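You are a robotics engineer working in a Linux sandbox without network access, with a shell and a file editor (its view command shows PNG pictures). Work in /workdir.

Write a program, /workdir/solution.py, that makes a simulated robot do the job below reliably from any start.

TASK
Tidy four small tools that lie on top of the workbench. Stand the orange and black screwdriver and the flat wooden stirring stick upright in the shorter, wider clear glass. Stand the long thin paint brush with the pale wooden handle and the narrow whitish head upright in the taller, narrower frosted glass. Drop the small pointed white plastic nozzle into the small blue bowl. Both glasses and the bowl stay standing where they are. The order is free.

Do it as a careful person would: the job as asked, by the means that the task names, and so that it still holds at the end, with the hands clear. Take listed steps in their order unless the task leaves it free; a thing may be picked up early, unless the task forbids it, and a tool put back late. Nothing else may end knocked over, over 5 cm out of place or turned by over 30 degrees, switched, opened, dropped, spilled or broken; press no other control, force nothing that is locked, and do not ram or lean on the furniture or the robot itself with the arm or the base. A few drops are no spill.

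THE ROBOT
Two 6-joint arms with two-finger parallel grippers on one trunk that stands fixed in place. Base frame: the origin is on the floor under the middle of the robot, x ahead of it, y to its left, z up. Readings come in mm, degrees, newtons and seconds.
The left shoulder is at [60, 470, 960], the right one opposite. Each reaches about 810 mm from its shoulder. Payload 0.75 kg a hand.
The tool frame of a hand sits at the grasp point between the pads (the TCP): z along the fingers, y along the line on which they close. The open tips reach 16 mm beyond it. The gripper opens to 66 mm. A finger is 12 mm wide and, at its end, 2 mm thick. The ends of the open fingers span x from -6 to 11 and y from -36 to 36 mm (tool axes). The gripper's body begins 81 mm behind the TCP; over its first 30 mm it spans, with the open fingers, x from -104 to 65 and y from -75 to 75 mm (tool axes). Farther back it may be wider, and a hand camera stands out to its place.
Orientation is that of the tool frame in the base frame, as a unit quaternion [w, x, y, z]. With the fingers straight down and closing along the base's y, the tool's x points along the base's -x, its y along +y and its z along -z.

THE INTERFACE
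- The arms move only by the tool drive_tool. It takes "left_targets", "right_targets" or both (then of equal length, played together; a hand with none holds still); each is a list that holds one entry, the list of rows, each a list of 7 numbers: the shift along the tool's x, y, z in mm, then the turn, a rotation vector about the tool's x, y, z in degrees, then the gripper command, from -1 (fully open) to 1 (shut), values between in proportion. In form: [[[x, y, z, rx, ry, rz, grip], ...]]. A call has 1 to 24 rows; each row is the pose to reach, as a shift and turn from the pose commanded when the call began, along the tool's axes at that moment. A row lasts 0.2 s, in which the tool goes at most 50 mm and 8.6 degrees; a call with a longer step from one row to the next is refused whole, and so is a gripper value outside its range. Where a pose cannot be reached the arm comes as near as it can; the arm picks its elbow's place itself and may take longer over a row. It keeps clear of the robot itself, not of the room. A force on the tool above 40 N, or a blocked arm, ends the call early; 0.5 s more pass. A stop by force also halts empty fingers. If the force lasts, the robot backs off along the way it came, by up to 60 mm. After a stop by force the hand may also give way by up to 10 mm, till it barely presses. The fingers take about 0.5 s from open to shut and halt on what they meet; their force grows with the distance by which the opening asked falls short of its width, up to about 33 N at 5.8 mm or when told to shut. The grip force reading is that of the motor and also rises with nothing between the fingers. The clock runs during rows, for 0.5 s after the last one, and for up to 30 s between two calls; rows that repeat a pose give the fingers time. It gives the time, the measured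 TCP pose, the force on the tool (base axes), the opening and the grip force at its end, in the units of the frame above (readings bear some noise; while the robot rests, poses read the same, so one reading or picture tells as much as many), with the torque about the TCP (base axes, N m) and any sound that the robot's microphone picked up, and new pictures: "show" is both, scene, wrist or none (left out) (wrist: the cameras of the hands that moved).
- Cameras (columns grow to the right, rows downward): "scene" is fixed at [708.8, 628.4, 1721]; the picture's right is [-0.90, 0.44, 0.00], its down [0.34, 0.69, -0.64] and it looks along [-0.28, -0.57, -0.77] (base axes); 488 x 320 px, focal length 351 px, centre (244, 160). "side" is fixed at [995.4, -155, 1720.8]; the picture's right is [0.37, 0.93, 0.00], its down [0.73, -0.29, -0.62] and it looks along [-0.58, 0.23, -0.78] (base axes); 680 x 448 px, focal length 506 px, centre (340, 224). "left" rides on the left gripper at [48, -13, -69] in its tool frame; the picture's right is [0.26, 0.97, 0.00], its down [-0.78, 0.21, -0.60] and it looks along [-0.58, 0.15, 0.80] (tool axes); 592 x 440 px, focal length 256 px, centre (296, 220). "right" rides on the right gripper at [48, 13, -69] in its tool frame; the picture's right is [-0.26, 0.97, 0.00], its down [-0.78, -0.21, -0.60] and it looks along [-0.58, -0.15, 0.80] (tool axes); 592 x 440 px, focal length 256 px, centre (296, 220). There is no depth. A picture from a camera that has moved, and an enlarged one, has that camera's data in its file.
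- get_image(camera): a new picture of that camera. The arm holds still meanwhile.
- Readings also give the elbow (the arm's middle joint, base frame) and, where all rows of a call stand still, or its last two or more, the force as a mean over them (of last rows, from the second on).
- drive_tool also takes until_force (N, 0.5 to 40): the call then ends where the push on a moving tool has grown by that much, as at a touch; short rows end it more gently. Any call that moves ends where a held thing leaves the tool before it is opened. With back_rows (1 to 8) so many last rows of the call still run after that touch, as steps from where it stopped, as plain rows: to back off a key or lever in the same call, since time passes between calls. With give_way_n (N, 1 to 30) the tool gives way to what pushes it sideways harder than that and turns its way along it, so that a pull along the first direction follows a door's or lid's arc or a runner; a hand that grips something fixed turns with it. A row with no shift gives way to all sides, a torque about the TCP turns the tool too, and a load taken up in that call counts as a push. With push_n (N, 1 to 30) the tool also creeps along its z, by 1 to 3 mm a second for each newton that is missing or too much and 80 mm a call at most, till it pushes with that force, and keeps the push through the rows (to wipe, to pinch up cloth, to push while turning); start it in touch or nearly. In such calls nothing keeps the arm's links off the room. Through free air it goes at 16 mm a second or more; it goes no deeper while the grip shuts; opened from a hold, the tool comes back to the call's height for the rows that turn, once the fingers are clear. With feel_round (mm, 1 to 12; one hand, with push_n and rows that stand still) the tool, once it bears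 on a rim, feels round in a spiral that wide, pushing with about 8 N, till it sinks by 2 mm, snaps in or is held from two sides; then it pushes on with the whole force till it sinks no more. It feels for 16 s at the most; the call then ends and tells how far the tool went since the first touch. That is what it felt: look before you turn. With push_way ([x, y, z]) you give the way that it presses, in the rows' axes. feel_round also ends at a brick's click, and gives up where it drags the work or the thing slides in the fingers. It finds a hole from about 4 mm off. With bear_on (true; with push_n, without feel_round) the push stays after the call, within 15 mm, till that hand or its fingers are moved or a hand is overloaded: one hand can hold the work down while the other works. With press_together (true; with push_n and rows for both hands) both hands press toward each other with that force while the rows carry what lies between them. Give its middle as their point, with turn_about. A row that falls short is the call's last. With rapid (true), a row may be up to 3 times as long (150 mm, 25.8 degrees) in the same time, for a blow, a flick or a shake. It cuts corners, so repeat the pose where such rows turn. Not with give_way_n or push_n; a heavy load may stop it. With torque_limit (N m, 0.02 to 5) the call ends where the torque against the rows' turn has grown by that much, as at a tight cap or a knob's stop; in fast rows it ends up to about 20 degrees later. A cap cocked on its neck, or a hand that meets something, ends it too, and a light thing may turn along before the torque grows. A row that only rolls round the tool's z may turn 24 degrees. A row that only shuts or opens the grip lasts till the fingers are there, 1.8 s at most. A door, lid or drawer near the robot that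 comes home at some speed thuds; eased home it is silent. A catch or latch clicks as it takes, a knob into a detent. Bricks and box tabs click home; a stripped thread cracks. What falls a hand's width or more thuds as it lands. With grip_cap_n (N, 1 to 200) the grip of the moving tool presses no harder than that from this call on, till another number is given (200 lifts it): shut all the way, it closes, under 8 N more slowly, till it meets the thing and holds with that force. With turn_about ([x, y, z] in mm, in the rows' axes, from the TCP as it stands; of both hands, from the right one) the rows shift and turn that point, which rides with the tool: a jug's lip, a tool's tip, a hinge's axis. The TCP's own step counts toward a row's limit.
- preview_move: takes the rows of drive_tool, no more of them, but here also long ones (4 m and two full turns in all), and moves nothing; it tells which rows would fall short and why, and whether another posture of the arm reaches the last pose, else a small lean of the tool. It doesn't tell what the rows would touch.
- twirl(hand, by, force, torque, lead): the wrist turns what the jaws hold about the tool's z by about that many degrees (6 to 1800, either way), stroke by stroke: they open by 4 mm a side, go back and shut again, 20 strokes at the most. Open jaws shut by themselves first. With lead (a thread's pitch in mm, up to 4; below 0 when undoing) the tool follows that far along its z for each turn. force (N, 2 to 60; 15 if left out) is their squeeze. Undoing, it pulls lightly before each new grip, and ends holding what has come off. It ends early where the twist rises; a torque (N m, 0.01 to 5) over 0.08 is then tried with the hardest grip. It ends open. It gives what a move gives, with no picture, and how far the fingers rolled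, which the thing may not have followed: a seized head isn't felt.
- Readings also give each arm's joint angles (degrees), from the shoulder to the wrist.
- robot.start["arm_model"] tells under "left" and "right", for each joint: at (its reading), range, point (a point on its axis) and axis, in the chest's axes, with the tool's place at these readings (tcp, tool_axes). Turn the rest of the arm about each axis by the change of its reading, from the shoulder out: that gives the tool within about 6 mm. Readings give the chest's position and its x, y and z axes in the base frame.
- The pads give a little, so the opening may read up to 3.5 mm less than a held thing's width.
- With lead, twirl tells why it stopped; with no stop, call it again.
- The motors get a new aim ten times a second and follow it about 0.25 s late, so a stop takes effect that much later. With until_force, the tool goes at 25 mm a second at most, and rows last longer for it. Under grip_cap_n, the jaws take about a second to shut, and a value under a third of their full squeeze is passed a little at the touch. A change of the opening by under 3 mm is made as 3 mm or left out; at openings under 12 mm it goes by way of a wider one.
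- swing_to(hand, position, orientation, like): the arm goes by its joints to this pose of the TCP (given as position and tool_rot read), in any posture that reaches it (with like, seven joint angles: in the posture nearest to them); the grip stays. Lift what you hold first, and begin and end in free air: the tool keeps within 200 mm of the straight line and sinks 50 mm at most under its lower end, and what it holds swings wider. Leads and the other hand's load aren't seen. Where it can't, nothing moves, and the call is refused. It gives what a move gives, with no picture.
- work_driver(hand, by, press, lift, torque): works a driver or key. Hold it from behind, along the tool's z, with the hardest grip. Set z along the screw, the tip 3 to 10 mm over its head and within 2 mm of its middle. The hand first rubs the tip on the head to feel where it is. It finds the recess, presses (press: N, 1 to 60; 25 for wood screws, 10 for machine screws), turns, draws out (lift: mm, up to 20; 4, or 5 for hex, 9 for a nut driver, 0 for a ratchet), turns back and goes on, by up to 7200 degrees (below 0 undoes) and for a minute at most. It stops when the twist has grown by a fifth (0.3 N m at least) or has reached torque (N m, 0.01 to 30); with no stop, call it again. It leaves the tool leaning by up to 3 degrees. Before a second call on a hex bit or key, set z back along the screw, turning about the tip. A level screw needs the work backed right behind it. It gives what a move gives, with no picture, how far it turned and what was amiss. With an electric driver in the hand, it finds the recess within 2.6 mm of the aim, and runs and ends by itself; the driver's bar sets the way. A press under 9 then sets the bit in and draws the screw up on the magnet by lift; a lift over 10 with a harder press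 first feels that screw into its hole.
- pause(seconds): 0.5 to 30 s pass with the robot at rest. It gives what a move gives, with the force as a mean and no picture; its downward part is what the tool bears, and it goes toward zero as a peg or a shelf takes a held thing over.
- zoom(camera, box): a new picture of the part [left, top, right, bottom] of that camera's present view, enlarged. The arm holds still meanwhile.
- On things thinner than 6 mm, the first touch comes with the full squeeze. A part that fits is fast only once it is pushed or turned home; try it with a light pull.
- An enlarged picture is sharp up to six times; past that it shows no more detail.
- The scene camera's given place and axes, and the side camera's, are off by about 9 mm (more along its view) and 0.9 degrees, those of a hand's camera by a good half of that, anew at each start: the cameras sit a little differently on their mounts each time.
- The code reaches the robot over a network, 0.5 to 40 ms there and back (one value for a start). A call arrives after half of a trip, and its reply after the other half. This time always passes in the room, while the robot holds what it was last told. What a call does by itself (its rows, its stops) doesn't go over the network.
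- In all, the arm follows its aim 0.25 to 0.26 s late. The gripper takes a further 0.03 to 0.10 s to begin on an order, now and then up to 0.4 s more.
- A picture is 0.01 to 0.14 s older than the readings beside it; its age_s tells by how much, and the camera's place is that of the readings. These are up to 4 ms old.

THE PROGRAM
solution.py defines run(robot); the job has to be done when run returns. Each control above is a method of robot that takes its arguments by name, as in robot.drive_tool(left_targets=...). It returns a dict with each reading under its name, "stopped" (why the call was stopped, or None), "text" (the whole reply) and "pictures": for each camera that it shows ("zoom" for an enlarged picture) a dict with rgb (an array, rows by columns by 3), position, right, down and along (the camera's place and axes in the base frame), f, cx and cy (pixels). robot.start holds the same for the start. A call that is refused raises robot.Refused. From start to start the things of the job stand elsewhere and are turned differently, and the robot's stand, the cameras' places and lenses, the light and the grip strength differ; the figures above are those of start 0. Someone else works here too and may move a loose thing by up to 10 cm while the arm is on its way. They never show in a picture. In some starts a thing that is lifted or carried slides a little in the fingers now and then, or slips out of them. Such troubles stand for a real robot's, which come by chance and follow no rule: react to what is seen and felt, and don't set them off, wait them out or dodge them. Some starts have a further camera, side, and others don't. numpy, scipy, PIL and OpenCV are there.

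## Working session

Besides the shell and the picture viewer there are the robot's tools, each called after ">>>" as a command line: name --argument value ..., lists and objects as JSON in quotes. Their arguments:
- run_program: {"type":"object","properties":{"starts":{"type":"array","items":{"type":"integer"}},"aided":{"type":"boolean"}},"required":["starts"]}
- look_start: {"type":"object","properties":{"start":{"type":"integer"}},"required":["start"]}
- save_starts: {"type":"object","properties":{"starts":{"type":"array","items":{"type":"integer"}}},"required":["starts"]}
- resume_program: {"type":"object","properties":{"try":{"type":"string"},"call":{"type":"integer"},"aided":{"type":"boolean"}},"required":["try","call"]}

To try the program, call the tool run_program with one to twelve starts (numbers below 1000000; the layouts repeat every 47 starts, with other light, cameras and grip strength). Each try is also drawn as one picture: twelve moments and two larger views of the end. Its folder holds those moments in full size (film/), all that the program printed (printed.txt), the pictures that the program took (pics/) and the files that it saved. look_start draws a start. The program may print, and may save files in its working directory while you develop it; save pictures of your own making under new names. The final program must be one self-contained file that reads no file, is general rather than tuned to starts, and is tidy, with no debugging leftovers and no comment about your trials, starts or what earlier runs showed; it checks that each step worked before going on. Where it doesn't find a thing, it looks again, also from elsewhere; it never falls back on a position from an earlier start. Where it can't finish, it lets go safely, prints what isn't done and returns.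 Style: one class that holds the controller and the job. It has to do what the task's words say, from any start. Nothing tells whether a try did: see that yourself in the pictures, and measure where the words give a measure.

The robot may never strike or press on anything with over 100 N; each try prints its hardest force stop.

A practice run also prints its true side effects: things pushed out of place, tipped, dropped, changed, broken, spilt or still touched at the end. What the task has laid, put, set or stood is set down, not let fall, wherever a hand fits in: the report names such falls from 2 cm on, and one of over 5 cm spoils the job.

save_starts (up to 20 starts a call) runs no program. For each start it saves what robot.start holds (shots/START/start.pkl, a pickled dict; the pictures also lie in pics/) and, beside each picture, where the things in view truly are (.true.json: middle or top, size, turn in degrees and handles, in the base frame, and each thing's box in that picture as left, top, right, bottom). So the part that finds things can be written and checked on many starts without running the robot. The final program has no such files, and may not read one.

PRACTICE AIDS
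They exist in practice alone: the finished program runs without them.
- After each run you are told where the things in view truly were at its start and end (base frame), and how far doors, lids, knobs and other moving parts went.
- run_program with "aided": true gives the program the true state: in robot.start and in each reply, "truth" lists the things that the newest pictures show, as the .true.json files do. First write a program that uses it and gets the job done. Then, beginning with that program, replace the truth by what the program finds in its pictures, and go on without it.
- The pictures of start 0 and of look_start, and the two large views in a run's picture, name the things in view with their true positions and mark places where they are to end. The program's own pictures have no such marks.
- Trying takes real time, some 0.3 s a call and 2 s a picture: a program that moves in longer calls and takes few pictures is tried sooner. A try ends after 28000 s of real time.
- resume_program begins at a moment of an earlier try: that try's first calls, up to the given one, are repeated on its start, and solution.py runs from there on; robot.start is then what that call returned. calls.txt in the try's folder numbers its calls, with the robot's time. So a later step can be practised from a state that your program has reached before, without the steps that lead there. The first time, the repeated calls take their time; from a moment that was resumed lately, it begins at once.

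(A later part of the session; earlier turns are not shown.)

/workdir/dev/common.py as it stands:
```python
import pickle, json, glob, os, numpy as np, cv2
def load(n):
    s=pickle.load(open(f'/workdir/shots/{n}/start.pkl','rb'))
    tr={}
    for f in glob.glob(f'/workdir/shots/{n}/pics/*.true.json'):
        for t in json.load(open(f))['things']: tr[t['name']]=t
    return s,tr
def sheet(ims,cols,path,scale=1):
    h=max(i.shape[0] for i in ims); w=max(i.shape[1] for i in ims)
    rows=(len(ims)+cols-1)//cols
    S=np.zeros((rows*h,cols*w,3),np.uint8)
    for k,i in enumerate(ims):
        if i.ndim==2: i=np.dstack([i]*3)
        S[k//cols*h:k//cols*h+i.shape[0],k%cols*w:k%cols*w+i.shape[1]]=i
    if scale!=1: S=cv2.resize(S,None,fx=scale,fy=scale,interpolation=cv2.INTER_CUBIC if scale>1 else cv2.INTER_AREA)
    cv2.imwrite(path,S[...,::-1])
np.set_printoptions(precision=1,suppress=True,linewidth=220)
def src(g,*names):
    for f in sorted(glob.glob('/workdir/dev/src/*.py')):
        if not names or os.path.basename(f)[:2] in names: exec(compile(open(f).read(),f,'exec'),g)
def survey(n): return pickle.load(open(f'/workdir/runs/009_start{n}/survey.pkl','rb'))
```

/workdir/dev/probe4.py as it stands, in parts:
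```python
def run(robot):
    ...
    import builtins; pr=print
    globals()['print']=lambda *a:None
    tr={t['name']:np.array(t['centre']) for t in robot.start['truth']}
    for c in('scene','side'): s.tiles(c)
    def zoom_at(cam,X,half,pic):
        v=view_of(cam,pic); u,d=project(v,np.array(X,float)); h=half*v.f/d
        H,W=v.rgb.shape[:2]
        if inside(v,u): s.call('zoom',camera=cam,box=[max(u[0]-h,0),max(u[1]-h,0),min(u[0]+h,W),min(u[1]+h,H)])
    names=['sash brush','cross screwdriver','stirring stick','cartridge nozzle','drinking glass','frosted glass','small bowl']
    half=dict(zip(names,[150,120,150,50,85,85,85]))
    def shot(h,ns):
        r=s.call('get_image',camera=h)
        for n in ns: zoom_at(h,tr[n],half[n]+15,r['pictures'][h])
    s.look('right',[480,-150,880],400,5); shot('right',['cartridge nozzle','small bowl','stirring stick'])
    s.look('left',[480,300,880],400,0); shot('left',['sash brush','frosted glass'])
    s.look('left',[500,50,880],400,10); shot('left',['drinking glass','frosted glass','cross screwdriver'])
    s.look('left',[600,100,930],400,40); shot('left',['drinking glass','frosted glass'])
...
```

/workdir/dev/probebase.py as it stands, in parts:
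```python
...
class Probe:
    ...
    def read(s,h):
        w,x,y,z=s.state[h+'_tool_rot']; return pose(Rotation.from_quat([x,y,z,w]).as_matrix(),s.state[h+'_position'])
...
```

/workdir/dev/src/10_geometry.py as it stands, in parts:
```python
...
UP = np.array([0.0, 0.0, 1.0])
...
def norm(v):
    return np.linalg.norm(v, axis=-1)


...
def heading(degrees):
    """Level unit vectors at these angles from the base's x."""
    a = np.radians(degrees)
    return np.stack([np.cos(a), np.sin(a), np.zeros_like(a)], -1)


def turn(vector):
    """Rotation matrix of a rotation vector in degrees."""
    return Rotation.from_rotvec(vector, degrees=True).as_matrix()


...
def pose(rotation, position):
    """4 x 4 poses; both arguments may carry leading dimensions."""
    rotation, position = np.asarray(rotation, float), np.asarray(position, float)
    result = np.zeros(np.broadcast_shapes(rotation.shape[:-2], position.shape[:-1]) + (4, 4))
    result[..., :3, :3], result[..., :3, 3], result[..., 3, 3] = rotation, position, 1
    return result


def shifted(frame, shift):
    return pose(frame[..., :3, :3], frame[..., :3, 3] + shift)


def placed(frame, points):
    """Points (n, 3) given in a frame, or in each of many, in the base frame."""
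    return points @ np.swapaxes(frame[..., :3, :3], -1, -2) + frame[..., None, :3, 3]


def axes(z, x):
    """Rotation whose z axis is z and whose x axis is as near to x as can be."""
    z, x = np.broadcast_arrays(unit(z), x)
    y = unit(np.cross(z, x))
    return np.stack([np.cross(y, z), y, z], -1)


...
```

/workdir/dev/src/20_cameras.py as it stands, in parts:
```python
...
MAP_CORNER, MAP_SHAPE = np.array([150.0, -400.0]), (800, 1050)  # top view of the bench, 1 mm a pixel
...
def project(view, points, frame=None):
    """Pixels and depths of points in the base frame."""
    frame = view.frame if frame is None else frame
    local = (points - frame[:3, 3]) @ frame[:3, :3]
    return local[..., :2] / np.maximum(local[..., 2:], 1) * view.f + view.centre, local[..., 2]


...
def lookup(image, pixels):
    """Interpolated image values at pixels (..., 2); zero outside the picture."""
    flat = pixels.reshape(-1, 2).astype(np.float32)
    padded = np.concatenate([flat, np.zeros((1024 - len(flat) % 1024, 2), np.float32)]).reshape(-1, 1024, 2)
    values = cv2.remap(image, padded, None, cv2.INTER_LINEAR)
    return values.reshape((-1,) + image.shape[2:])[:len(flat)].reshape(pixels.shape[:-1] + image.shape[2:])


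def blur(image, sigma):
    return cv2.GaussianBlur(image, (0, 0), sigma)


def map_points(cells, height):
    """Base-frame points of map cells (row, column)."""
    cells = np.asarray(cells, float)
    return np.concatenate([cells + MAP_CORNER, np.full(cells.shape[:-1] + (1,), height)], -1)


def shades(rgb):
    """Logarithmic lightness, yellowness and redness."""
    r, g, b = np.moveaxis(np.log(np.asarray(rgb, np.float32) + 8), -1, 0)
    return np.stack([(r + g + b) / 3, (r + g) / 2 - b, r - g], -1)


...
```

```bash
cd /workdir/dev; cat > src/30_things.py <<'EOF'


# ---------------------------------------------------------------- the things, fitted to the pictures
# A thing's frame has its origin at the end that is to point down, and its z along the thing.

def line(start, end):
    return np.linspace(start, end, 13)[1::2]


def turned_shape(profile, rings, colours, **more):
    """A round body: (height, radius) along it, rings that show as edges, and stretches of one colour.

    Its x is turned toward the camera that looks at it, and angles count from there."""
    heights, radii = np.array(profile, float).T
    outline = [line((0, sign * r0, h0), (0, sign * r1, h1))
               for (h0, r0), (h1, r1) in zip(profile, profile[1:]) if h1 - h0 > 7 for sign in (1, -1)]
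    for height, ends in rings:
        outline += [heading(line(a, b)) * np.interp(height, heights, radii) + height * UP
                    for a, b in zip(ends, ends[1:])]
    spots = []
    for colour, low, high in colours:
        along = line(low, high)[:, None, None]
        ring = heading(np.array([-25.0, 25.0])) * np.interp(along, heights, radii) + along * UP
        spots.append((colour, ring.reshape(-1, 3)))
    return Record(heights=heights, radii=radii, length=heights[-1], flat=False, outline=np.array(outline),
                  spots=spots, **more)


def flat_shape(length, width, thickness, **more):
    """A wooden strip with its x across its faces."""
    x, y, cuts = thickness / 2, width / 2, np.linspace(0, length, 9)
    outline = [line((a, b, low), (a, b, high)) for low, high in zip(cuts, cuts[1:])
               for a, b in ((x, y), (x, -y), (-x, y))]
    outline += [line((a, -y, end), (a, y, end)) for end in (0, length) for a in (x, -x)]
    spots = [("wood", np.concatenate([line((x, b, 0), (x, b, length)) for b in (-y / 2, y / 2)]))]
    return Record(heights=cuts, radii=np.full(len(cuts), y), length=length, flat=True, thickness=thickness,
                  outline=np.array(outline), spots=spots, **more)


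FRONT, ALL_ROUND, EIGHTHS = (-70, 70), (-90, 90, 270), range(0, 361, 45)
SHAPES = {
    "screwdriver": turned_shape(
        [(0, 1.5), (4, 3), (34, 3), (68, 3), (101, 3), (103, 11.5), (109, 13.5), (119, 12.3), (127, 13), (139, 15),
         (154, 16.3), (174, 16.5), (194, 16), (201, 13), (204, 9)],
        [(103, ALL_ROUND), (127, FRONT), (189, FRONT), (201, ALL_ROUND)],
        [("black", 2, 14), ("grey", 20, 95), ("orange", 106, 124), ("black", 132, 184), ("orange", 191, 201)]),
    "brush": turned_shape(
        [(0, 7), (4, 10.5), (26, 12), (48, 13), (74, 13), (100, 13), (124, 13), (126, 10), (160, 8), (190, 8.5),
         (220, 9), (250, 7), (280, 4), (285, 2)],
        [(2, ALL_ROUND), (48, FRONT), (124, ALL_ROUND), (283, ALL_ROUND)],
        [("white", 4, 46), ("grey", 52, 120), ("wood", 130, 200), ("wood", 200, 280)]),
    "stick": flat_shape(280, 24, 5),
    "nozzle": turned_shape(
        [(0, 7.7), (13, 7.7), (34, 4.9), (56, 2)], [(0, ALL_ROUND)], [("white", 2, 26), ("white", 26, 52)]),
    "clear glass": turned_shape(
        [(0, 30.5), (24, 31.7), (49, 33), (74, 34.3), (98, 35.5)], [(0, range(-90, 91, 45)), (98, EIGHTHS)], []),
    "frosted glass": turned_shape(
        [(0, 28.5), (29, 29.1), (58, 29.8), (86, 30.4), (115, 31)], [(0, range(-90, 91, 45)), (115, EIGHTHS)], []),
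    "bowl": turned_shape([(0, 30), (7, 42), (14, 49), (21, 54), (28, 58), (35, 61), (42, 63), (44, 63)],
                         [(43, range(0, 361, 30))], []),
}


def ramp(values, zero, one):
    return np.clip((values - zero) / (one - zero), 0, 1)


def facing(shape, frames, eye):
    """The thing's frames, turned about its axis so that x and y point to the side of the eye."""
    axis = frames[:, :3, 2]
    towards = eye - frames[:, :3, 3]
    if not shape.flat:
        return pose(axes(axis, towards), frames[:, :3, 3])
    signs = np.where(np.einsum("ni,nij->nj", towards, frames[:, :3, :3]) < 0, -1.0, 1.0)
    signs[:, 2] = 1
    return pose(frames[:, :3, :3] * signs[:, None], frames[:, :3, 3])


def pixels_of(view, frames, points):
    """Pixels (frames, points, 2) of a thing's points in each of its frames."""
    local = placed((np.linalg.inv(view.frame) @ frames).astype(np.float32), points.astype(np.float32))
    return local[..., :2] * (view.f / np.maximum(local[..., 2:], 1)) + view.centre.astype(np.float32)


def tones(view):
    """The picture's shades relative to the bench's, and a fourth layer of ones that marks the picture's area."""
    if "tones" not in view.cache:
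        off = shades(blur(view.rgb, 0.7)) - view.wood
        view.cache["tones"] = np.dstack([off, np.ones(off.shape[:2])]).astype(np.float32)
    return view.cache["tones"]


def edge_marks(view, shape, frames, reach):
    """For each piece of the outline: how steady a step the picture has across it, and how much of it shows."""
    pieces = shape.outline.shape[:2]
    pixels = pixels_of(view, frames, shape.outline.reshape(-1, 3)).reshape(len(frames), *pieces, 2)
    run = np.gradient(pixels, axis=2)
    spacing = norm(run)[..., None] + 1e-6
    across = run[..., ::-1] * np.float32([reach, -reach]) / spacing
    one, other = lookup(tones(view), pixels + across), lookup(tones(view), pixels - across)
    steps = (one - other)[..., :3] * np.float32([1, 1.5, 2.5])
    steady = np.square(steps.mean(2)).sum(-1) / (np.square(steps).sum(-1).mean(2) + 0.04 ** 2)
    shown = one[..., 3] * other[..., 3] * (np.maximum(one[..., 0], other[..., 0]) > -1.0)
    return steady, shown.mean(2) * np.minimum(spacing.mean((2, 3)) / 2, 1)
EOF
cat >> common.py <<'EOF'
TN={'screwdriver':'cross screwdriver','brush':'sash brush','stick':'stirring stick','nozzle':'cartridge nozzle','clear glass':'drinking glass','frosted glass':'frosted glass','bowl':'small bowl'}
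def true_frames(truth,g):
    T={t['name']:t for t in truth}; out={}
    for k,n in TN.items():
        if n not in T: continue
        t=T[n]; c=np.array(t['centre']); L=g['SHAPES'][k].length; h=g['heading'](np.array(float(t['yaw']))); UP=g['UP']
        if k=='screwdriver': z=-h; c=c+[0,0,.5]
        elif k=='brush':
            e=np.radians(90-t['tilt']); z=g['heading'](np.array(t['yaw']-90.))*np.cos(e)+UP*np.sin(e)
        elif k in('stick','nozzle'): z=h; c=c+[0,0,.5]
        else: z=UP
        out[k]=g['pose'](g['axes'](z,UP if z is not UP else np.array([1.,0,0])),c-z*L/2)
    return out
def reg(n): return pickle.load(open(f'/tmp/reg{n}.pkl','rb'))
def overlay(g,view,shape,frame,size=200,span=None):
    F=g['facing'](shape,frame[None],view.frame[:3,3]); px=g['pixels_of'](view,F,shape.outline.reshape(-1,3))[0]
    lo,hi=px.min(0),px.max(0); c=(lo+hi)/2; s=size/(span or (max(hi-lo)*1.25+10))
    if not np.isfinite(s) or not g['inside'](view,c,-30): return np.zeros((size,size,3),np.uint8)
    M=np.array([[s,0,size/2-s*c[0]],[0,s,size/2-s*c[1]]],np.float64)
    im=cv2.warpAffine(view.rgb,M,(size,size),flags=cv2.INTER_CUBIC)
    for p in px@M[:,:2].T+M[:,2]:
        x,y=np.round(p).astype(int)
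        if 0<=x<size and 0<=y<size: im[y,x]=(255,0,255)
    return im
EOF
cat > t_stat.py <<'EOF'
from common import *
src(globals(),'10','20','30'); g=globals()
rng=np.random.default_rng(0)
def sc(views,shape,F,mm):
    tot=0
    for v in views:
        d=project(v,F[0,:3,3])[1]
        if d<20: continue
        e,w=edge_marks(v,shape,facing(shape,F,v.frame[:3,3]),max(1.1,mm*v.f/d)); tot=tot+((e-.2)*w).sum(1)
    return tot
stats={}; out={}
for n in range(1,13):
    R=reg(n); views=R['fixed']+R['hand']; T=true_frames(R['truth'],g)
    # common shift first
    mean=np.array([0,0,R['H']-880,0.]); sd=np.array([5,5,2,.5])
    def mv(x,F): return pose(turn(x[:,3:]*UP),x[:,:3]+[500,100,0])@shifted(F,-np.array([500,100,0.]))
    for it in range(8):
        X=mean+sd*rng.standard_normal((150,4)); s=sum(sc(views,SHAPES[k],mv(X,F),2.5 if it<3 else 1.2) for k,F in T.items())
        E=X[np.argsort(-s)[:15]]; mean=E.mean(0); sd=.3*sd+.7*E.std(0)*1.2
    out[n]={k:mv(mean[None],F)[0] for k,F in T.items()}
    print(n,mean.round(1),{k:round(float(sc(views,SHAPES[k],F[None],1.2)[0]/len(SHAPES[k].outline)),1) for k,F in out[n].items()})
    for k,F in out[n].items():
        for v in views:
            Ff=facing(SHAPES[k],F[None],v.frame[:3,3])
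            for i,(c,p) in enumerate(SHAPES[k].spots):
                t=lookup(tones(v),pixels_of(v,Ff,p))[0]; t=t[t[:,3]>.99]
                if c!='black': t=t[t[:,0]>-1.1]
                stats.setdefault((k,i,c),[]).append(t)
    for v in views:
        t=lookup(tones(v),project(v,out[n]['bowl'][:3,3]+[0,0,43]+rng.uniform(-30,30,(30,3))*[1,1,0])[0]); stats.setdefault(('bowl',),[]).append(t[(t[:,3]>.99)&(t[:,1]<-.4)])
        for k in('clear glass','frosted glass'):
            t=lookup(tones(v),project(v,out[n][k][:3,3]+[0,0,50]+rng.uniform(-15,15,(30,3)))[0]); stats.setdefault((k,),[]).append(t[(t[:,3]>.99)&(t[:,0]>-.5)])
pickle.dump(out,open('/tmp/truthfit.pkl','wb'))
np.set_printoptions(precision=2)
for k,t in stats.items():
    t=np.concatenate(t); print(k,len(t),*[np.percentile(t[:,i],[3,15,50,85,97]) for i in range(3)])
EOF
time python t_stat.py
```

```text
1 [ 1.8  0.5 -0.9  0.2] {'screwdriver': 2.2, 'brush': 3.0, 'stick': 4.2, 'nozzle': 3.3, 'clear glass': 1.6, 'frosted glass': 3.0, 'bowl': 4.4}
2 [12.2 -4.  -1.6 -0. ] {'screwdriver': 2.4, 'brush': 3.1, 'stick': 4.4, 'nozzle': 3.1, 'clear glass': 1.6, 'frosted glass': 2.2, 'bowl': 3.8}
3 [1.3 1.7 0.1 0.4] {'screwdriver': 3.4, 'brush': 2.7, 'stick': 3.2, 'nozzle': 3.1, 'clear glass': 2.1, 'frosted glass': 2.5, 'bowl': 4.1}
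4 [ 1.7  1.3 -2.4  0.4] {'screwdriver': 2.0, 'brush': 2.6, 'stick': 3.5, 'nozzle': 3.4, 'clear glass': 2.5, 'frosted glass': 2.2, 'bowl': 4.0}
5 [ 0.6  2.4 -2.3 -0.4] {'screwdriver': 2.1, 'brush': 2.6, 'stick': 3.8, 'nozzle': 1.9, 'clear glass': 1.6, 'frosted glass': 2.4, 'bowl': 4.3}
6 [ 1.6 -2.1  1.2  0.4] {'screwdriver': 3.0, 'brush': 2.9, 'stick': 3.1, 'nozzle': 2.9, 'clear glass': 1.6, 'frosted glass': 1.9, 'bowl': 3.8}
7 [-3.7  4.2  0.1  0.1] {'screwdriver': 2.9, 'brush': 2.9, 'stick': 3.6, 'nozzle': 2.6, 'clear glass': 2.6, 'frosted glass': 2.6, 'bowl': 3.6}
8 [ 2.4  0.1 -0.5 -0.6] {'screwdriver': 2.2, 'brush': 2.9, 'stick': 3.3, 'nozzle': 3.1, 'clear glass': 1.5, 'frosted glass': 2.6, 'bowl': 4.3}
9 [1.2 5.1 0.7 0.1] {'screwdriver': 1.7, 'brush': 2.9, 'stick': 3.3, 'nozzle': 3.6, 'clear glass': 2.0, 'frosted glass': 2.9, 'bowl': 3.9}
10 [ 5.  -0.2 -3.9 -0.2] {'screwdriver': 3.3, 'brush': 3.0, 'stick': 3.7, 'nozzle': 3.1, 'clear glass': 2.1, 'frosted glass': 2.8, 'bowl': 4.2}
11 [-0.2  6.   0.1 -0.7] {'screwdriver': 1.9, 'brush': 2.7, 'stick': 3.2, 'nozzle': 2.9, 'clear glass': 1.2, 'frosted glass': 2.5, 'bowl': 4.0}
12 [-2.2  6.4 -1.5  0.2] {'screwdriver': 1.7, 'brush': 3.0, 'stick': 3.1, 'nozzle': 3.0, 'clear glass': 2.3, 'frosted glass': 2.9, 'bowl': 4.1}
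('screwdriver', 0, 'black') 1181 [-2.44 -2.   -0.28 -0.03  0.04] [-0.13 -0.03  0.01  0.29  0.55] [-0.05 -0.01  0.    0.07  0.16]
('screwdriver', 1, 'grey') 880 [-0.56 -0.35 -0.11  0.02  0.15] [-0.28 -0.24 -0.13 -0.03  0.01] [-0.11 -0.1  -0.05 -0.01  0.  ]
('screwdriver', 2, 'orange') 789 [-0.56 -0.45 -0.25 -0.14 -0.07] [0.09 0.18 0.32 0.48 0.61] [0.18 0.25 0.32 0.38 0.41]
('screwdriver', 3, 'black') 1096 [-2.66 -1.93 -1.32 -0.92 -0.76] [-0.27 -0.23 -0.11  0.16  0.5 ] [-0.14 -0.12 -0.06  0.04  0.14]
('screwdriver', 4, 'orange') 723 [-0.76 -0.56 -0.3  -0.13  0.2 ] [-0.26  0.11  0.38  0.61  0.82] [-0.12  0.21  0.34  0.41  0.45]
('brush', 0, 'white') 735 [0.04 0.12 0.19 0.25 0.3 ] [-0.32 -0.3  -0.26 -0.24 -0.21] [-0.14 -0.13 -0.12 -0.11 -0.1 ]
('brush', 1, 'grey') 793 [-0.27 -0.18  0.    0.19  0.25] [-0.3  -0.28 -0.25 -0.2  -0.17] [-0.14 -0.13 -0.12 -0.09 -0.07]
('brush', 2, 'wood') 804 [-0.24 -0.15  0.03  0.08  0.12] [-0.04 -0.01  0.02  0.09  0.12] [-0.02  0.01  0.02  0.05  0.06]
('brush', 3, 'wood') 743 [-0.28 -0.19  0.02  0.07  0.11] [-0.04 -0.01  0.02  0.09  0.13] [-0.01  0.    0.02  0.05  0.06]
('stick', 0, 'wood') 861 [-0.09  0.01  0.07  0.11  0.15] [-0.07 -0.05 -0.03 -0.01  0.02] [-0.06 -0.04 -0.03 -0.02 -0.01]
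('nozzle', 0, 'white') 739 [-0.37  0.1   0.19  0.24  0.31] [-0.32 -0.3  -0.27 -0.24 -0.19] [-0.14 -0.13 -0.12 -0.11 -0.08]
('nozzle', 1, 'white') 764 [-0.25  0.01  0.16  0.23  0.3 ] [-0.31 -0.29 -0.26 -0.17 -0.05] [-0.14 -0.13 -0.11 -0.07 -0.03]
('bowl',) 2153 [-1.07 -0.93 -0.76 -0.58 -0.2 ] [-0.79 -0.75 -0.67 -0.53 -0.43] [-0.76 -0.68 -0.58 -0.4  -0.26]
('clear glass',) 1756 [-0.25 -0.15 -0.07 -0.01  0.05] [-0.13 -0.05 -0.01  0.01  0.03] [-0.09 -0.05 -0.02 -0.01 -0.  ]
('frosted glass',) 2443 [-0.33 -0.19 -0.12 -0.05  0.03] [-0.17 -0.12 -0.06 -0.02 -0.01] [-0.07 -0.04 -0.02 -0.01  0.  ]
real	0m16.285s
user	0m16.007s
sys	0m0.389s
```

```bash
cd /workdir/dev; cat > t_ov.py <<'EOF'
from common import *
src(globals(),'10','20','30'); g=globals()
out=pickle.load(open('/tmp/truthfit.pkl','rb')); ims=[]
for k,ns in(('screwdriver',(9,12)),('clear glass',(11,1)),('frosted glass',(6,))):
  for n in ns:
    R=reg(n); views=R['fixed']+[R['hand'][i] for i in (2,3,5)]
    ims+=[overlay(g,v,SHAPES[k],out[n][k],260) for v in views]
sheet(ims,5,'a.png')
EOF
python t_ov.py
```

```text
(no output)
```

View /workdir/dev/a.png

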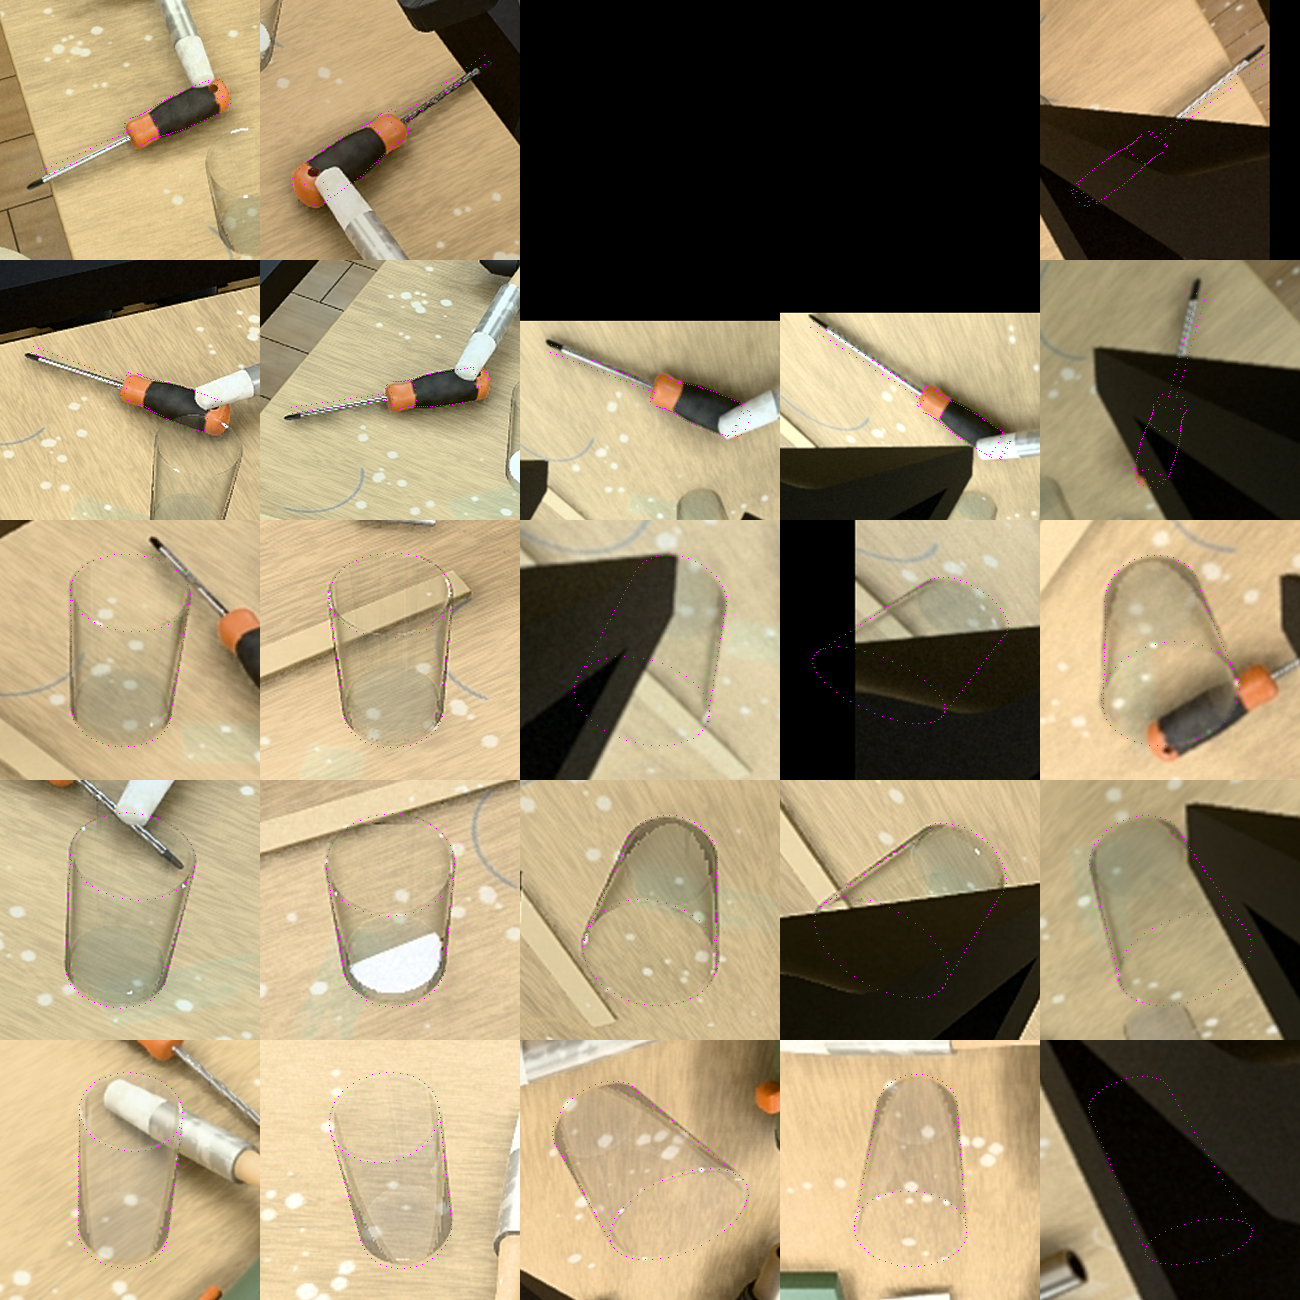

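```bash
cd /workdir/dev; python - <<'EOF'
s=open('src/30_things.py').read()
s=s.replace('''        [(0, 7.7), (13, 7.7), (34, 4.9), (56, 2)], [(0, ALL_ROUND)], [("white", 2, 26), ("white", 26, 52)]),''','''        [(0, 7.7), (13, 7.7), (34, 4.9), (56, 2)], [(0, ALL_ROUND)], [("white", 2, 26), ("white", 26, 52)]),''')
s=s.replace('''[(43, range(0, 361, 30))], []),''','''[(43, range(0, 361, 30))], [("blue", 20, 30)], hollow=True),''')
s=s.replace("def turned_shape(profile, rings, colours, **more):","def turned_shape(profile, rings, colours, hollow=False):")
s=s.replace('''        ring = heading(np.array([-25.0, 25.0])) * np.interp(along, heights, radii) + along * UP
''','''        ring = heading(np.array([-25.0, 25.0]) + 180 * hollow) * np.interp(along, heights, radii) + along * UP
''')
s=s.replace("spots=spots, **more)","spots=spots)").replace("thickness, **more):","thickness):")
s+='''

def likeness(colour, tone):
    """From 0 to 1, how well shades relative to the bench's agree with a colour."""
    light, yellow, red = tone[..., 0], tone[..., 1], tone[..., 2]
    if colour == "black":
        return ramp(light, -0.5, -0.9)
    if colour == "orange":
        return ramp(red, 0.1, 0.22) * ramp(light, -1.2, -0.8)
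    if colour == "blue":
        return ramp(yellow, -0.3, -0.5) * ramp(red, -0.2, -0.35)
    if colour == "wood":
        return ramp(np.abs(yellow), 0.3, 0.15) * ramp(np.abs(red), 0.16, 0.09) * ramp(light, -1.0, -0.7)
    grey = ramp(yellow, -0.06, -0.18) * ramp(red, -0.3, -0.22)
    return grey * (ramp(light, -0.5, 0.05) if colour == "white" else ramp(light, -1.0, -0.7))


def unhidden(colour, tone):
    """Zero outside the picture and where it is as dark as the robot, unless the colour is dark itself."""
    return tone[..., 3] * (tone[..., 0] > {"black": -9, "blue": -1.2}.get(colour, -1.0))


def rate(views, shape, frames, reach):
    """How well the thing in each frame agrees with the views, and the most that it could."""
    score, most = np.zeros(len(frames)), np.zeros(len(frames))
    middle = frames[:, :3, 3].mean(0)
    for view in views:
        turned = facing(shape, frames, view.frame[:3, 3])
        steady, shown = edge_marks(view, shape, turned, max(1.1, reach * view.f / norm(middle - view.frame[:3, 3])))
        score += ((steady - 0.2) * shown).sum(1)
        most += 0.8 * shown.sum(1)
        for colour, points in shape.spots:
            tone = lookup(tones(view), pixels_of(view, turned, points))
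            shown, usual = unhidden(colour, tone), 0.8 if colour in ("black", "wood") else 0.4
            score += 3 * ((likeness(colour, tone) - usual) * shown).mean(1)
            most += 3 * (1 - usual) * shown.mean(1)
    return score, most


def refine(views, shape, frame, spread, pivot=None):
    """The best frame near this one; spread gives the likely turns and shifts in its axes, about a point on z."""
    pivot = UP * (shape.length / 2 if pivot is None else pivot)
    random, spread = np.random.default_rng(0), np.array(spread, float)
    sway = spread * [shape.length / 200, shape.length / 200, 0.2, 1, 1, 0.3]  # how far the outline moves, mm

    def varied(x):
        rotation = turn(x[:, :3] * spread[:3])
        return frame @ pose(rotation, x[:, 3:] * spread[3:] + pivot - rotation @ pivot)

    mean, scatter = np.zeros(6), np.eye(6)
    for count in [500, 250] + [120] * 11:
        x = np.vstack([mean, random.multivariate_normal(mean, scatter, count)])
        reach = np.clip(0.45 * np.sqrt(np.diag(scatter) @ sway ** 2), 0.9, 3.5)
        best = x[np.argsort(0.5 * np.square(x).sum(1) - rate(views, shape, varied(x), reach)[0])[:16]]
        mean, scatter = best.mean(0), 0.25 * scatter + 0.9 * np.cov(best.T)
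    score, most = rate(views, shape, varied(mean[None]), 1.2)
    return Record(frame=varied(mean[None])[0], score=score[0], quality=score[0] / (most[0] + 3),
                  seen=most[0] / len(shape.outline))


def best_apart(points, scores, distance, count):
    """Indices of the highest scores whose points keep a distance from each other."""
    scores, chosen = scores.copy(), []
    while len(chosen) < count and scores.max() > 0:
        chosen.append(np.argmax(scores))
        scores[norm(points - points[chosen[-1]]) < distance] = 0
    return np.array(chosen, int)


def grid(area, step, heights):
    (x0, x1), (y0, y1) = area
    return np.stack(np.meshgrid(np.arange(x0, x1, step), np.arange(y0, y1, step), heights), -1).reshape(-1, 3)


def colour_seeds(views, colour, points):
    """Those of the points that have this colour in most of the views."""
    scores = np.zeros(len(points))
    for view in views:
        tone = lookup(tones(view), project(view, points)[0])
        scores += (likeness(colour, tone) - 0.4) * unhidden(colour, tone)
    return points[best_apart(points, scores, 14, 40)]


def lying(points, anchors, slopes):
    """Frames in all directions that have one of the anchor heights of their axis at one of the points."""
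    index, yaw, slope, anchor = (a.ravel() for a in np.meshgrid(
        np.arange(len(points)), np.arange(0.0, 360, 10), np.radians(slopes), anchors))
    axis = heading(yaw) * np.cos(slope)[:, None] + UP * np.sin(slope)[:, None]
    return pose(axes(axis, UP), points[index] - anchor[:, None] * axis)


def strips(views, shape, height):
    """Frames of a flat strip on the bench, wherever the view from above has two such long edges."""
    side, half = 600, 2  # a square of cells, two millimetres each
    middle = map_points(np.array(MAP_SHAPE) / 2, height + shape.thickness)
    cells = middle + half * (np.dstack([*np.mgrid[:side, :side], np.zeros((side, side))]) - [side / 2, side / 2, 0])
    total = np.zeros((side, side, 4), np.float32)
    for view in views:
        pixels, depth = project(view, cells)
        tone = lookup(tones(view), pixels)
        weight = cv2.erode(likeness("wood", tone) * tone[..., 3], np.ones((3, 3))) / (1 + (depth / view.f) ** 2)
        total += tone * blur(weight.astype(np.float32), 1.5)[..., None] * (weight > 0)[..., None]
    light = total[..., 0] / (total[..., 3] + 1e-6)
    frames, scores, offset = [], [], round(shape.radii[0] / half)
    for yaw in np.arange(0, 180, 1.5):
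        matrix = cv2.getRotationMatrix2D((side / 2, side / 2), -yaw, 1)
        step = cv2.Sobel(cv2.warpAffine(light, matrix, (side, side)), -1, 1, 0, ksize=1)
        steady = cv2.blur(step, (1, 17)) ** 2 / (cv2.blur(step * step, (1, 17)) + 0.04 ** 2)
        both = np.sqrt(np.roll(steady, offset, 1) * np.roll(steady, -offset, 1))
        score = cv2.blur(both, (1, round(shape.length / half)))
        row, column = np.unravel_index(np.argmax(score), score.shape)
        column, row = cv2.invertAffineTransform(matrix) @ [column, row, 1]
        centre = middle + [half * (row - side / 2), half * (column - side / 2), -shape.thickness / 2]
        frames.append(pose(axes(heading(yaw), UP), centre - heading(yaw) * shape.length / 2))
        scores.append(score.max())
    return np.array(frames)[np.argsort(scores)[-30:]]


WORK_AREA = (180, 860), (-380, 620)
SEEDS = {  # colour, heights of its middle over the bench, where it lies along the thing, slopes of the thing
    "screwdriver": ("orange", [15], [114, 195], [2]),
    "brush": ("grey", [16, 28, 42], [24, 85], [0, 7, 14]),
    "nozzle": ("white", [8], [14, 30], [0]),
}
STANDING, LYING = (0, 0, 0, 4, 4, 0.5), (4, 2.5, 0, 2.5, 4, 7)


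def search(views, name, height, area=WORK_AREA):
    """Fits of a thing that lies or stands anywhere in an area of the bench, the best first."""
    shape, spread = SHAPES[name], STANDING
    if name == "stick":
        frames, spread = strips(views, shape, height), (1.5, 0.3, 0, 0.7, 2.5, 15)
    elif name in SEEDS:
        colour, heights, anchors, slopes = SEEDS[name]
        points = colour_seeds(views, colour, grid(area, 4, height + np.array(heights)))
        frames, spread = lying(points, anchors, slopes), LYING
    else:
        frames = pose(np.eye(3), grid(area, 5, [height]))
    if len(frames) == 0:
        return []
    parts = np.array_split(frames, len(frames) // 2000 + 1)
    scores = np.concatenate([rate(views, shape, part, 2.5)[0] for part in parts])
    ends = np.hstack([frames[:, :3, 3], frames[:, :3, 3] + shape.length * frames[:, :3, 2]])
    fits = [refine(views, shape, frames[i], spread) for i in best_apart(ends, scores, 25, 3)]
    return sorted(fits, key=lambda fit: -fit.score)
'''
open('src/30_things.py','w').write(s)
EOF
cat > t_det.py <<'EOF'
import sys,time
from common import *
src(globals(),'10','20','30'); g=globals()
out=pickle.load(open('/tmp/truthfit.pkl','rb'))
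mode=sys.argv[1]; names=sys.argv[2].split(',') if sys.argv[2]!='all' else SHAPES
def err(k,F,T):
    L=SHAPES[k].length; a=placed(F,np.array([[0,0,0],[0,0,L]])); b=placed(T,np.array([[0,0,0],[0,0,L]]))
    e=norm(a-b).max()
    return min(e,norm(a[::-1]-b).max()) if k=='stick' else e
for n in map(int,sys.argv[3:]):
    R=reg(n); views={'all':R['fixed']+R['hand'],'fixed':R['fixed'],'noside':[v for v in R['fixed'] if v.name=='scene']+R['hand'],'scene':[v for v in R['fixed'] if v.name=='scene']}[mode]
    o=[]
    for k in names:
        t=time.time(); fits=search(views,k,R['H']); e=[err(k,f.frame,out[n][k]) for f in fits]
        bad=[f for f,x in zip(fits,e) if x>25]
        o.append('%s e%.1f q%.2f s%.0f/%s %.0fs'%(k[:4],e[0],fits[0].quality,fits[0].score,'%.0f(%.2f)'%(bad[0].score,bad[0].quality) if bad else '-',time.time()-t))
    print(n,' | '.join(o),flush=True)
EOF
export OMP_NUM_THREADS=1 OPENBLAS_NUM_THREADS=1; (python t_det.py all all 1 2 3 4 5 6 > /tmp/a.txt 2>&1 &  python t_det.py all all 7 8 9 10 11 12 > /tmp/b.txt 2>&1; wait); cat /tmp/a.txt /tmp/b.txt
```

```text
1 scre e11.2 q0.70 s93/49(0.53) 2s | brus e2.1 q0.76 s109/84(0.59) 4s | stic e0.8 q0.76 s124/99(0.63) 2s | nozz e2.1 q0.84 s49/44(0.67) 1s | clea e0.8 q0.46 s34/27(0.26) 5s | fros e0.5 q0.57 s60/24(0.22) 5s | bowl e1.8 q0.86 s67/- 3s
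2 scre e9.4 q0.66 s95/36(0.27) 2s | brus e2.4 q0.76 s118/93(0.59) 3s | stic e1.8 q0.73 s137/52(0.37) 2s | nozz e569.0 q0.65 s41/41(0.65) 1s | clea e2.3 q0.49 s40/28(0.39) 5s | fros e1.7 q0.48 s50/27(0.34) 5s | bowl e2.0 q0.83 s57/- 3s
3 scre e8.9 q0.77 s137/- 2s | brus e2.8 q0.76 s106/80(0.57) 3s | stic e2.6 q0.79 s99/62(0.47) 2s | nozz e491.2 q0.68 s50/50(0.68) 1s | clea e0.6 q0.46 s43/35(0.32) 5s | fros e1.2 q0.50 s54/32(0.35) 5s | bowl e2.0 q0.84 s59/- 3s
4 scre e10.8 q0.72 s88/43(0.32) 2s | brus e4.5 q0.76 s103/- 3s | stic e1.8 q0.78 s105/59(0.46) 2s | nozz e1.9 q0.79 s49/45(0.64) 1s | clea e1.0 q0.56 s52/33(0.31) 4s | fros e2.5 q0.50 s56/35(0.38) 4s | bowl e1.6 q0.86 s60/- 3s
5 scre e8.4 q0.77 s86/47(0.31) 2s | brus e3.4 q0.78 s106/- 3s | stic e2.1 q0.79 s113/68(0.44) 2s | nozz e587.7 q0.62 s41/41(0.62) 1s | clea e2.0 q0.50 s36/30(0.41) 5s | fros e2.2 q0.48 s55/28(0.35) 5s | bowl e3.0 q0.87 s62/- 3s
6 scre e8.7 q0.74 s109/43(0.29) 2s | brus e4.0 q0.75 s113/- 4s | stic e2.3 q0.67 s95/52(0.43) 2s | nozz e2.6 q0.72 s40/39(0.61) 1s | clea e1.5 q0.41 s35/22(0.25) 4s | fros e1.5 q0.41 s40/22(0.26) 5s | bowl e2.2 q0.85 s56/- 4s
7 scre e11.7 q0.75 s110/55(0.34) 2s | brus e3.4 q0.78 s113/86(0.60) 4s | stic e0.5 q0.80 s104/73(0.46) 2s | nozz e553.1 q0.67 s45/45(0.67) 1s | clea e0.7 q0.53 s53/36(0.35) 5s | fros e1.3 q0.53 s54/37(0.36) 5s | bowl e2.7 q0.87 s53/- 3s
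8 scre e9.3 q0.73 s91/- 2s | brus e2.6 q0.78 s108/57(0.34) 3s | stic e1.7 q0.75 s97/69(0.45) 2s | nozz e579.8 q0.67 s44/44(0.67) 1s | clea e485.2 q0.37 s33/33(0.37) 4s | fros e1.4 q0.50 s54/37(0.40) 4s | bowl e2.4 q0.86 s64/- 3s
9 scre e11.5 q0.66 s72/- 2s | brus e2.5 q0.77 s105/87(0.64) 3s | stic e2.9 q0.73 s97/66(0.45) 2s | nozz e618.2 q0.62 s47/47(0.62) 1s | clea e1.7 q0.48 s45/30(0.28) 5s | fros e1.2 q0.53 s58/32(0.30) 5s | bowl e2.0 q0.84 s56/- 3s
10 scre e8.9 q0.75 s134/- 2s | brus e3.9 q0.80 s115/87(0.61) 3s | stic e1.3 q0.77 s110/83(0.53) 2s | nozz e440.0 q0.70 s43/43(0.70) 1s | clea e0.7 q0.53 s42/28(0.26) 4s | fros e0.2 q0.51 s56/24(0.31) 4s | bowl e0.7 q0.85 s62/- 3s
11 scre e10.5 q0.72 s84/- 2s | brus e2.9 q0.74 s98/54(0.32) 3s | stic e1.2 q0.75 s94/68(0.52) 2s | nozz e552.3 q0.67 s49/49(0.67) 1s | clea e489.1 q0.41 s33/33(0.41) 5s | fros e0.8 q0.45 s51/30(0.39) 5s | bowl e2.3 q0.85 s58/- 3s
12 scre e474.2 q0.22 s37/37(0.22) 2s | brus e0.9 q0.75 s109/- 4s | stic e1.5 q0.73 s94/77(0.48) 2s | nozz e586.4 q0.65 s45/45(0.65) 1s | clea e1.9 q0.48 s49/35(0.33) 4s | fros e0.9 q0.53 s64/36(0.34) 4s | bowl e1.2 q0.84 s59/- 3s
```

```bash
cd /workdir/dev; cat > t_ov2.py <<'EOF'
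import sys
from common import *
src(globals(),'10','20','30'); g=globals()
out=pickle.load(open('/tmp/truthfit.pkl','rb')); ims=[]
for a in sys.argv[1:]:
    k,n,*r=a.split(':'); n=int(n); k=[x for x in SHAPES if x.startswith(k)][0]
    R=reg(n); views=R['fixed']+R['hand']; f=search(views,k,R['H'])[int(r[0]) if r else 0]
    d=np.linalg.inv(out[n][k])@f.frame
    print(k,n,f.frame[:3,3],'foot',d[:3,3],'top',d[:3,3]+d[:3,2]*SHAPES[k].length,[round(float(rate([v],SHAPES[k],f.frame[None],1.2)[0][0]),1) for v in views])
    ims+=[overlay(g,v,SHAPES[k],f.frame,200) for v in R['fixed']+[R['hand'][i] for i in (0,1,2,3,5)]]
sheet(ims,7,'a.png')
EOF
python t_ov2.py screw:3 screw:12 noz:2 noz:9 clear:8 clear:11
```

```text
screwdriver 3 [425.4 177.5 886.8] foot [-8.8 -0.4  0.3] top [  0.9   0.3 204.1] [16.8, 18.2, 8.5, 13.2, 17.9, 14.1, 13.8, 18.6, 16.4]
screwdriver 12 [747.  324.5 891.1] foot [ -3.  122.7 457. ] top [ -7.9 280.4 586.3] [4.3, 9.0, 6.2, 1.7, 0.3, 1.3, 1.4, 6.0, 6.4]
nozzle 2 [770.7 246.1 889.4] foot [   3.6 -520.3  -26.2] top [   1.7 -554.8  -70.3] [5.6, 6.1, 0.0, 5.8, 6.4, 6.0, 5.9, 5.2, 0.0]
nozzle 9 [795.9 352.  886.4] foot [ -1.8 465.9 406.3] top [ -1.2 412.3 422.5] [5.9, 5.0, 5.2, 5.0, 5.2, 4.9, 4.9, 5.4, 5.5]
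clear glass 8 [795.4 381.1 880.5] foot [322.8 362.2   1. ] top [322.8 362.2  99. ] [1.0, 2.3, 2.3, 5.9, 3.2, 6.5, 6.2, 3.7, 2.3]
clear glass 11 [799.4 385.2 880. ] foot [321.3 368.7  -0. ] top [321.3 368.7  98. ] [0.1, 0.0, 3.3, 6.8, 1.6, 6.8, 6.4, 4.9, 3.1]
```

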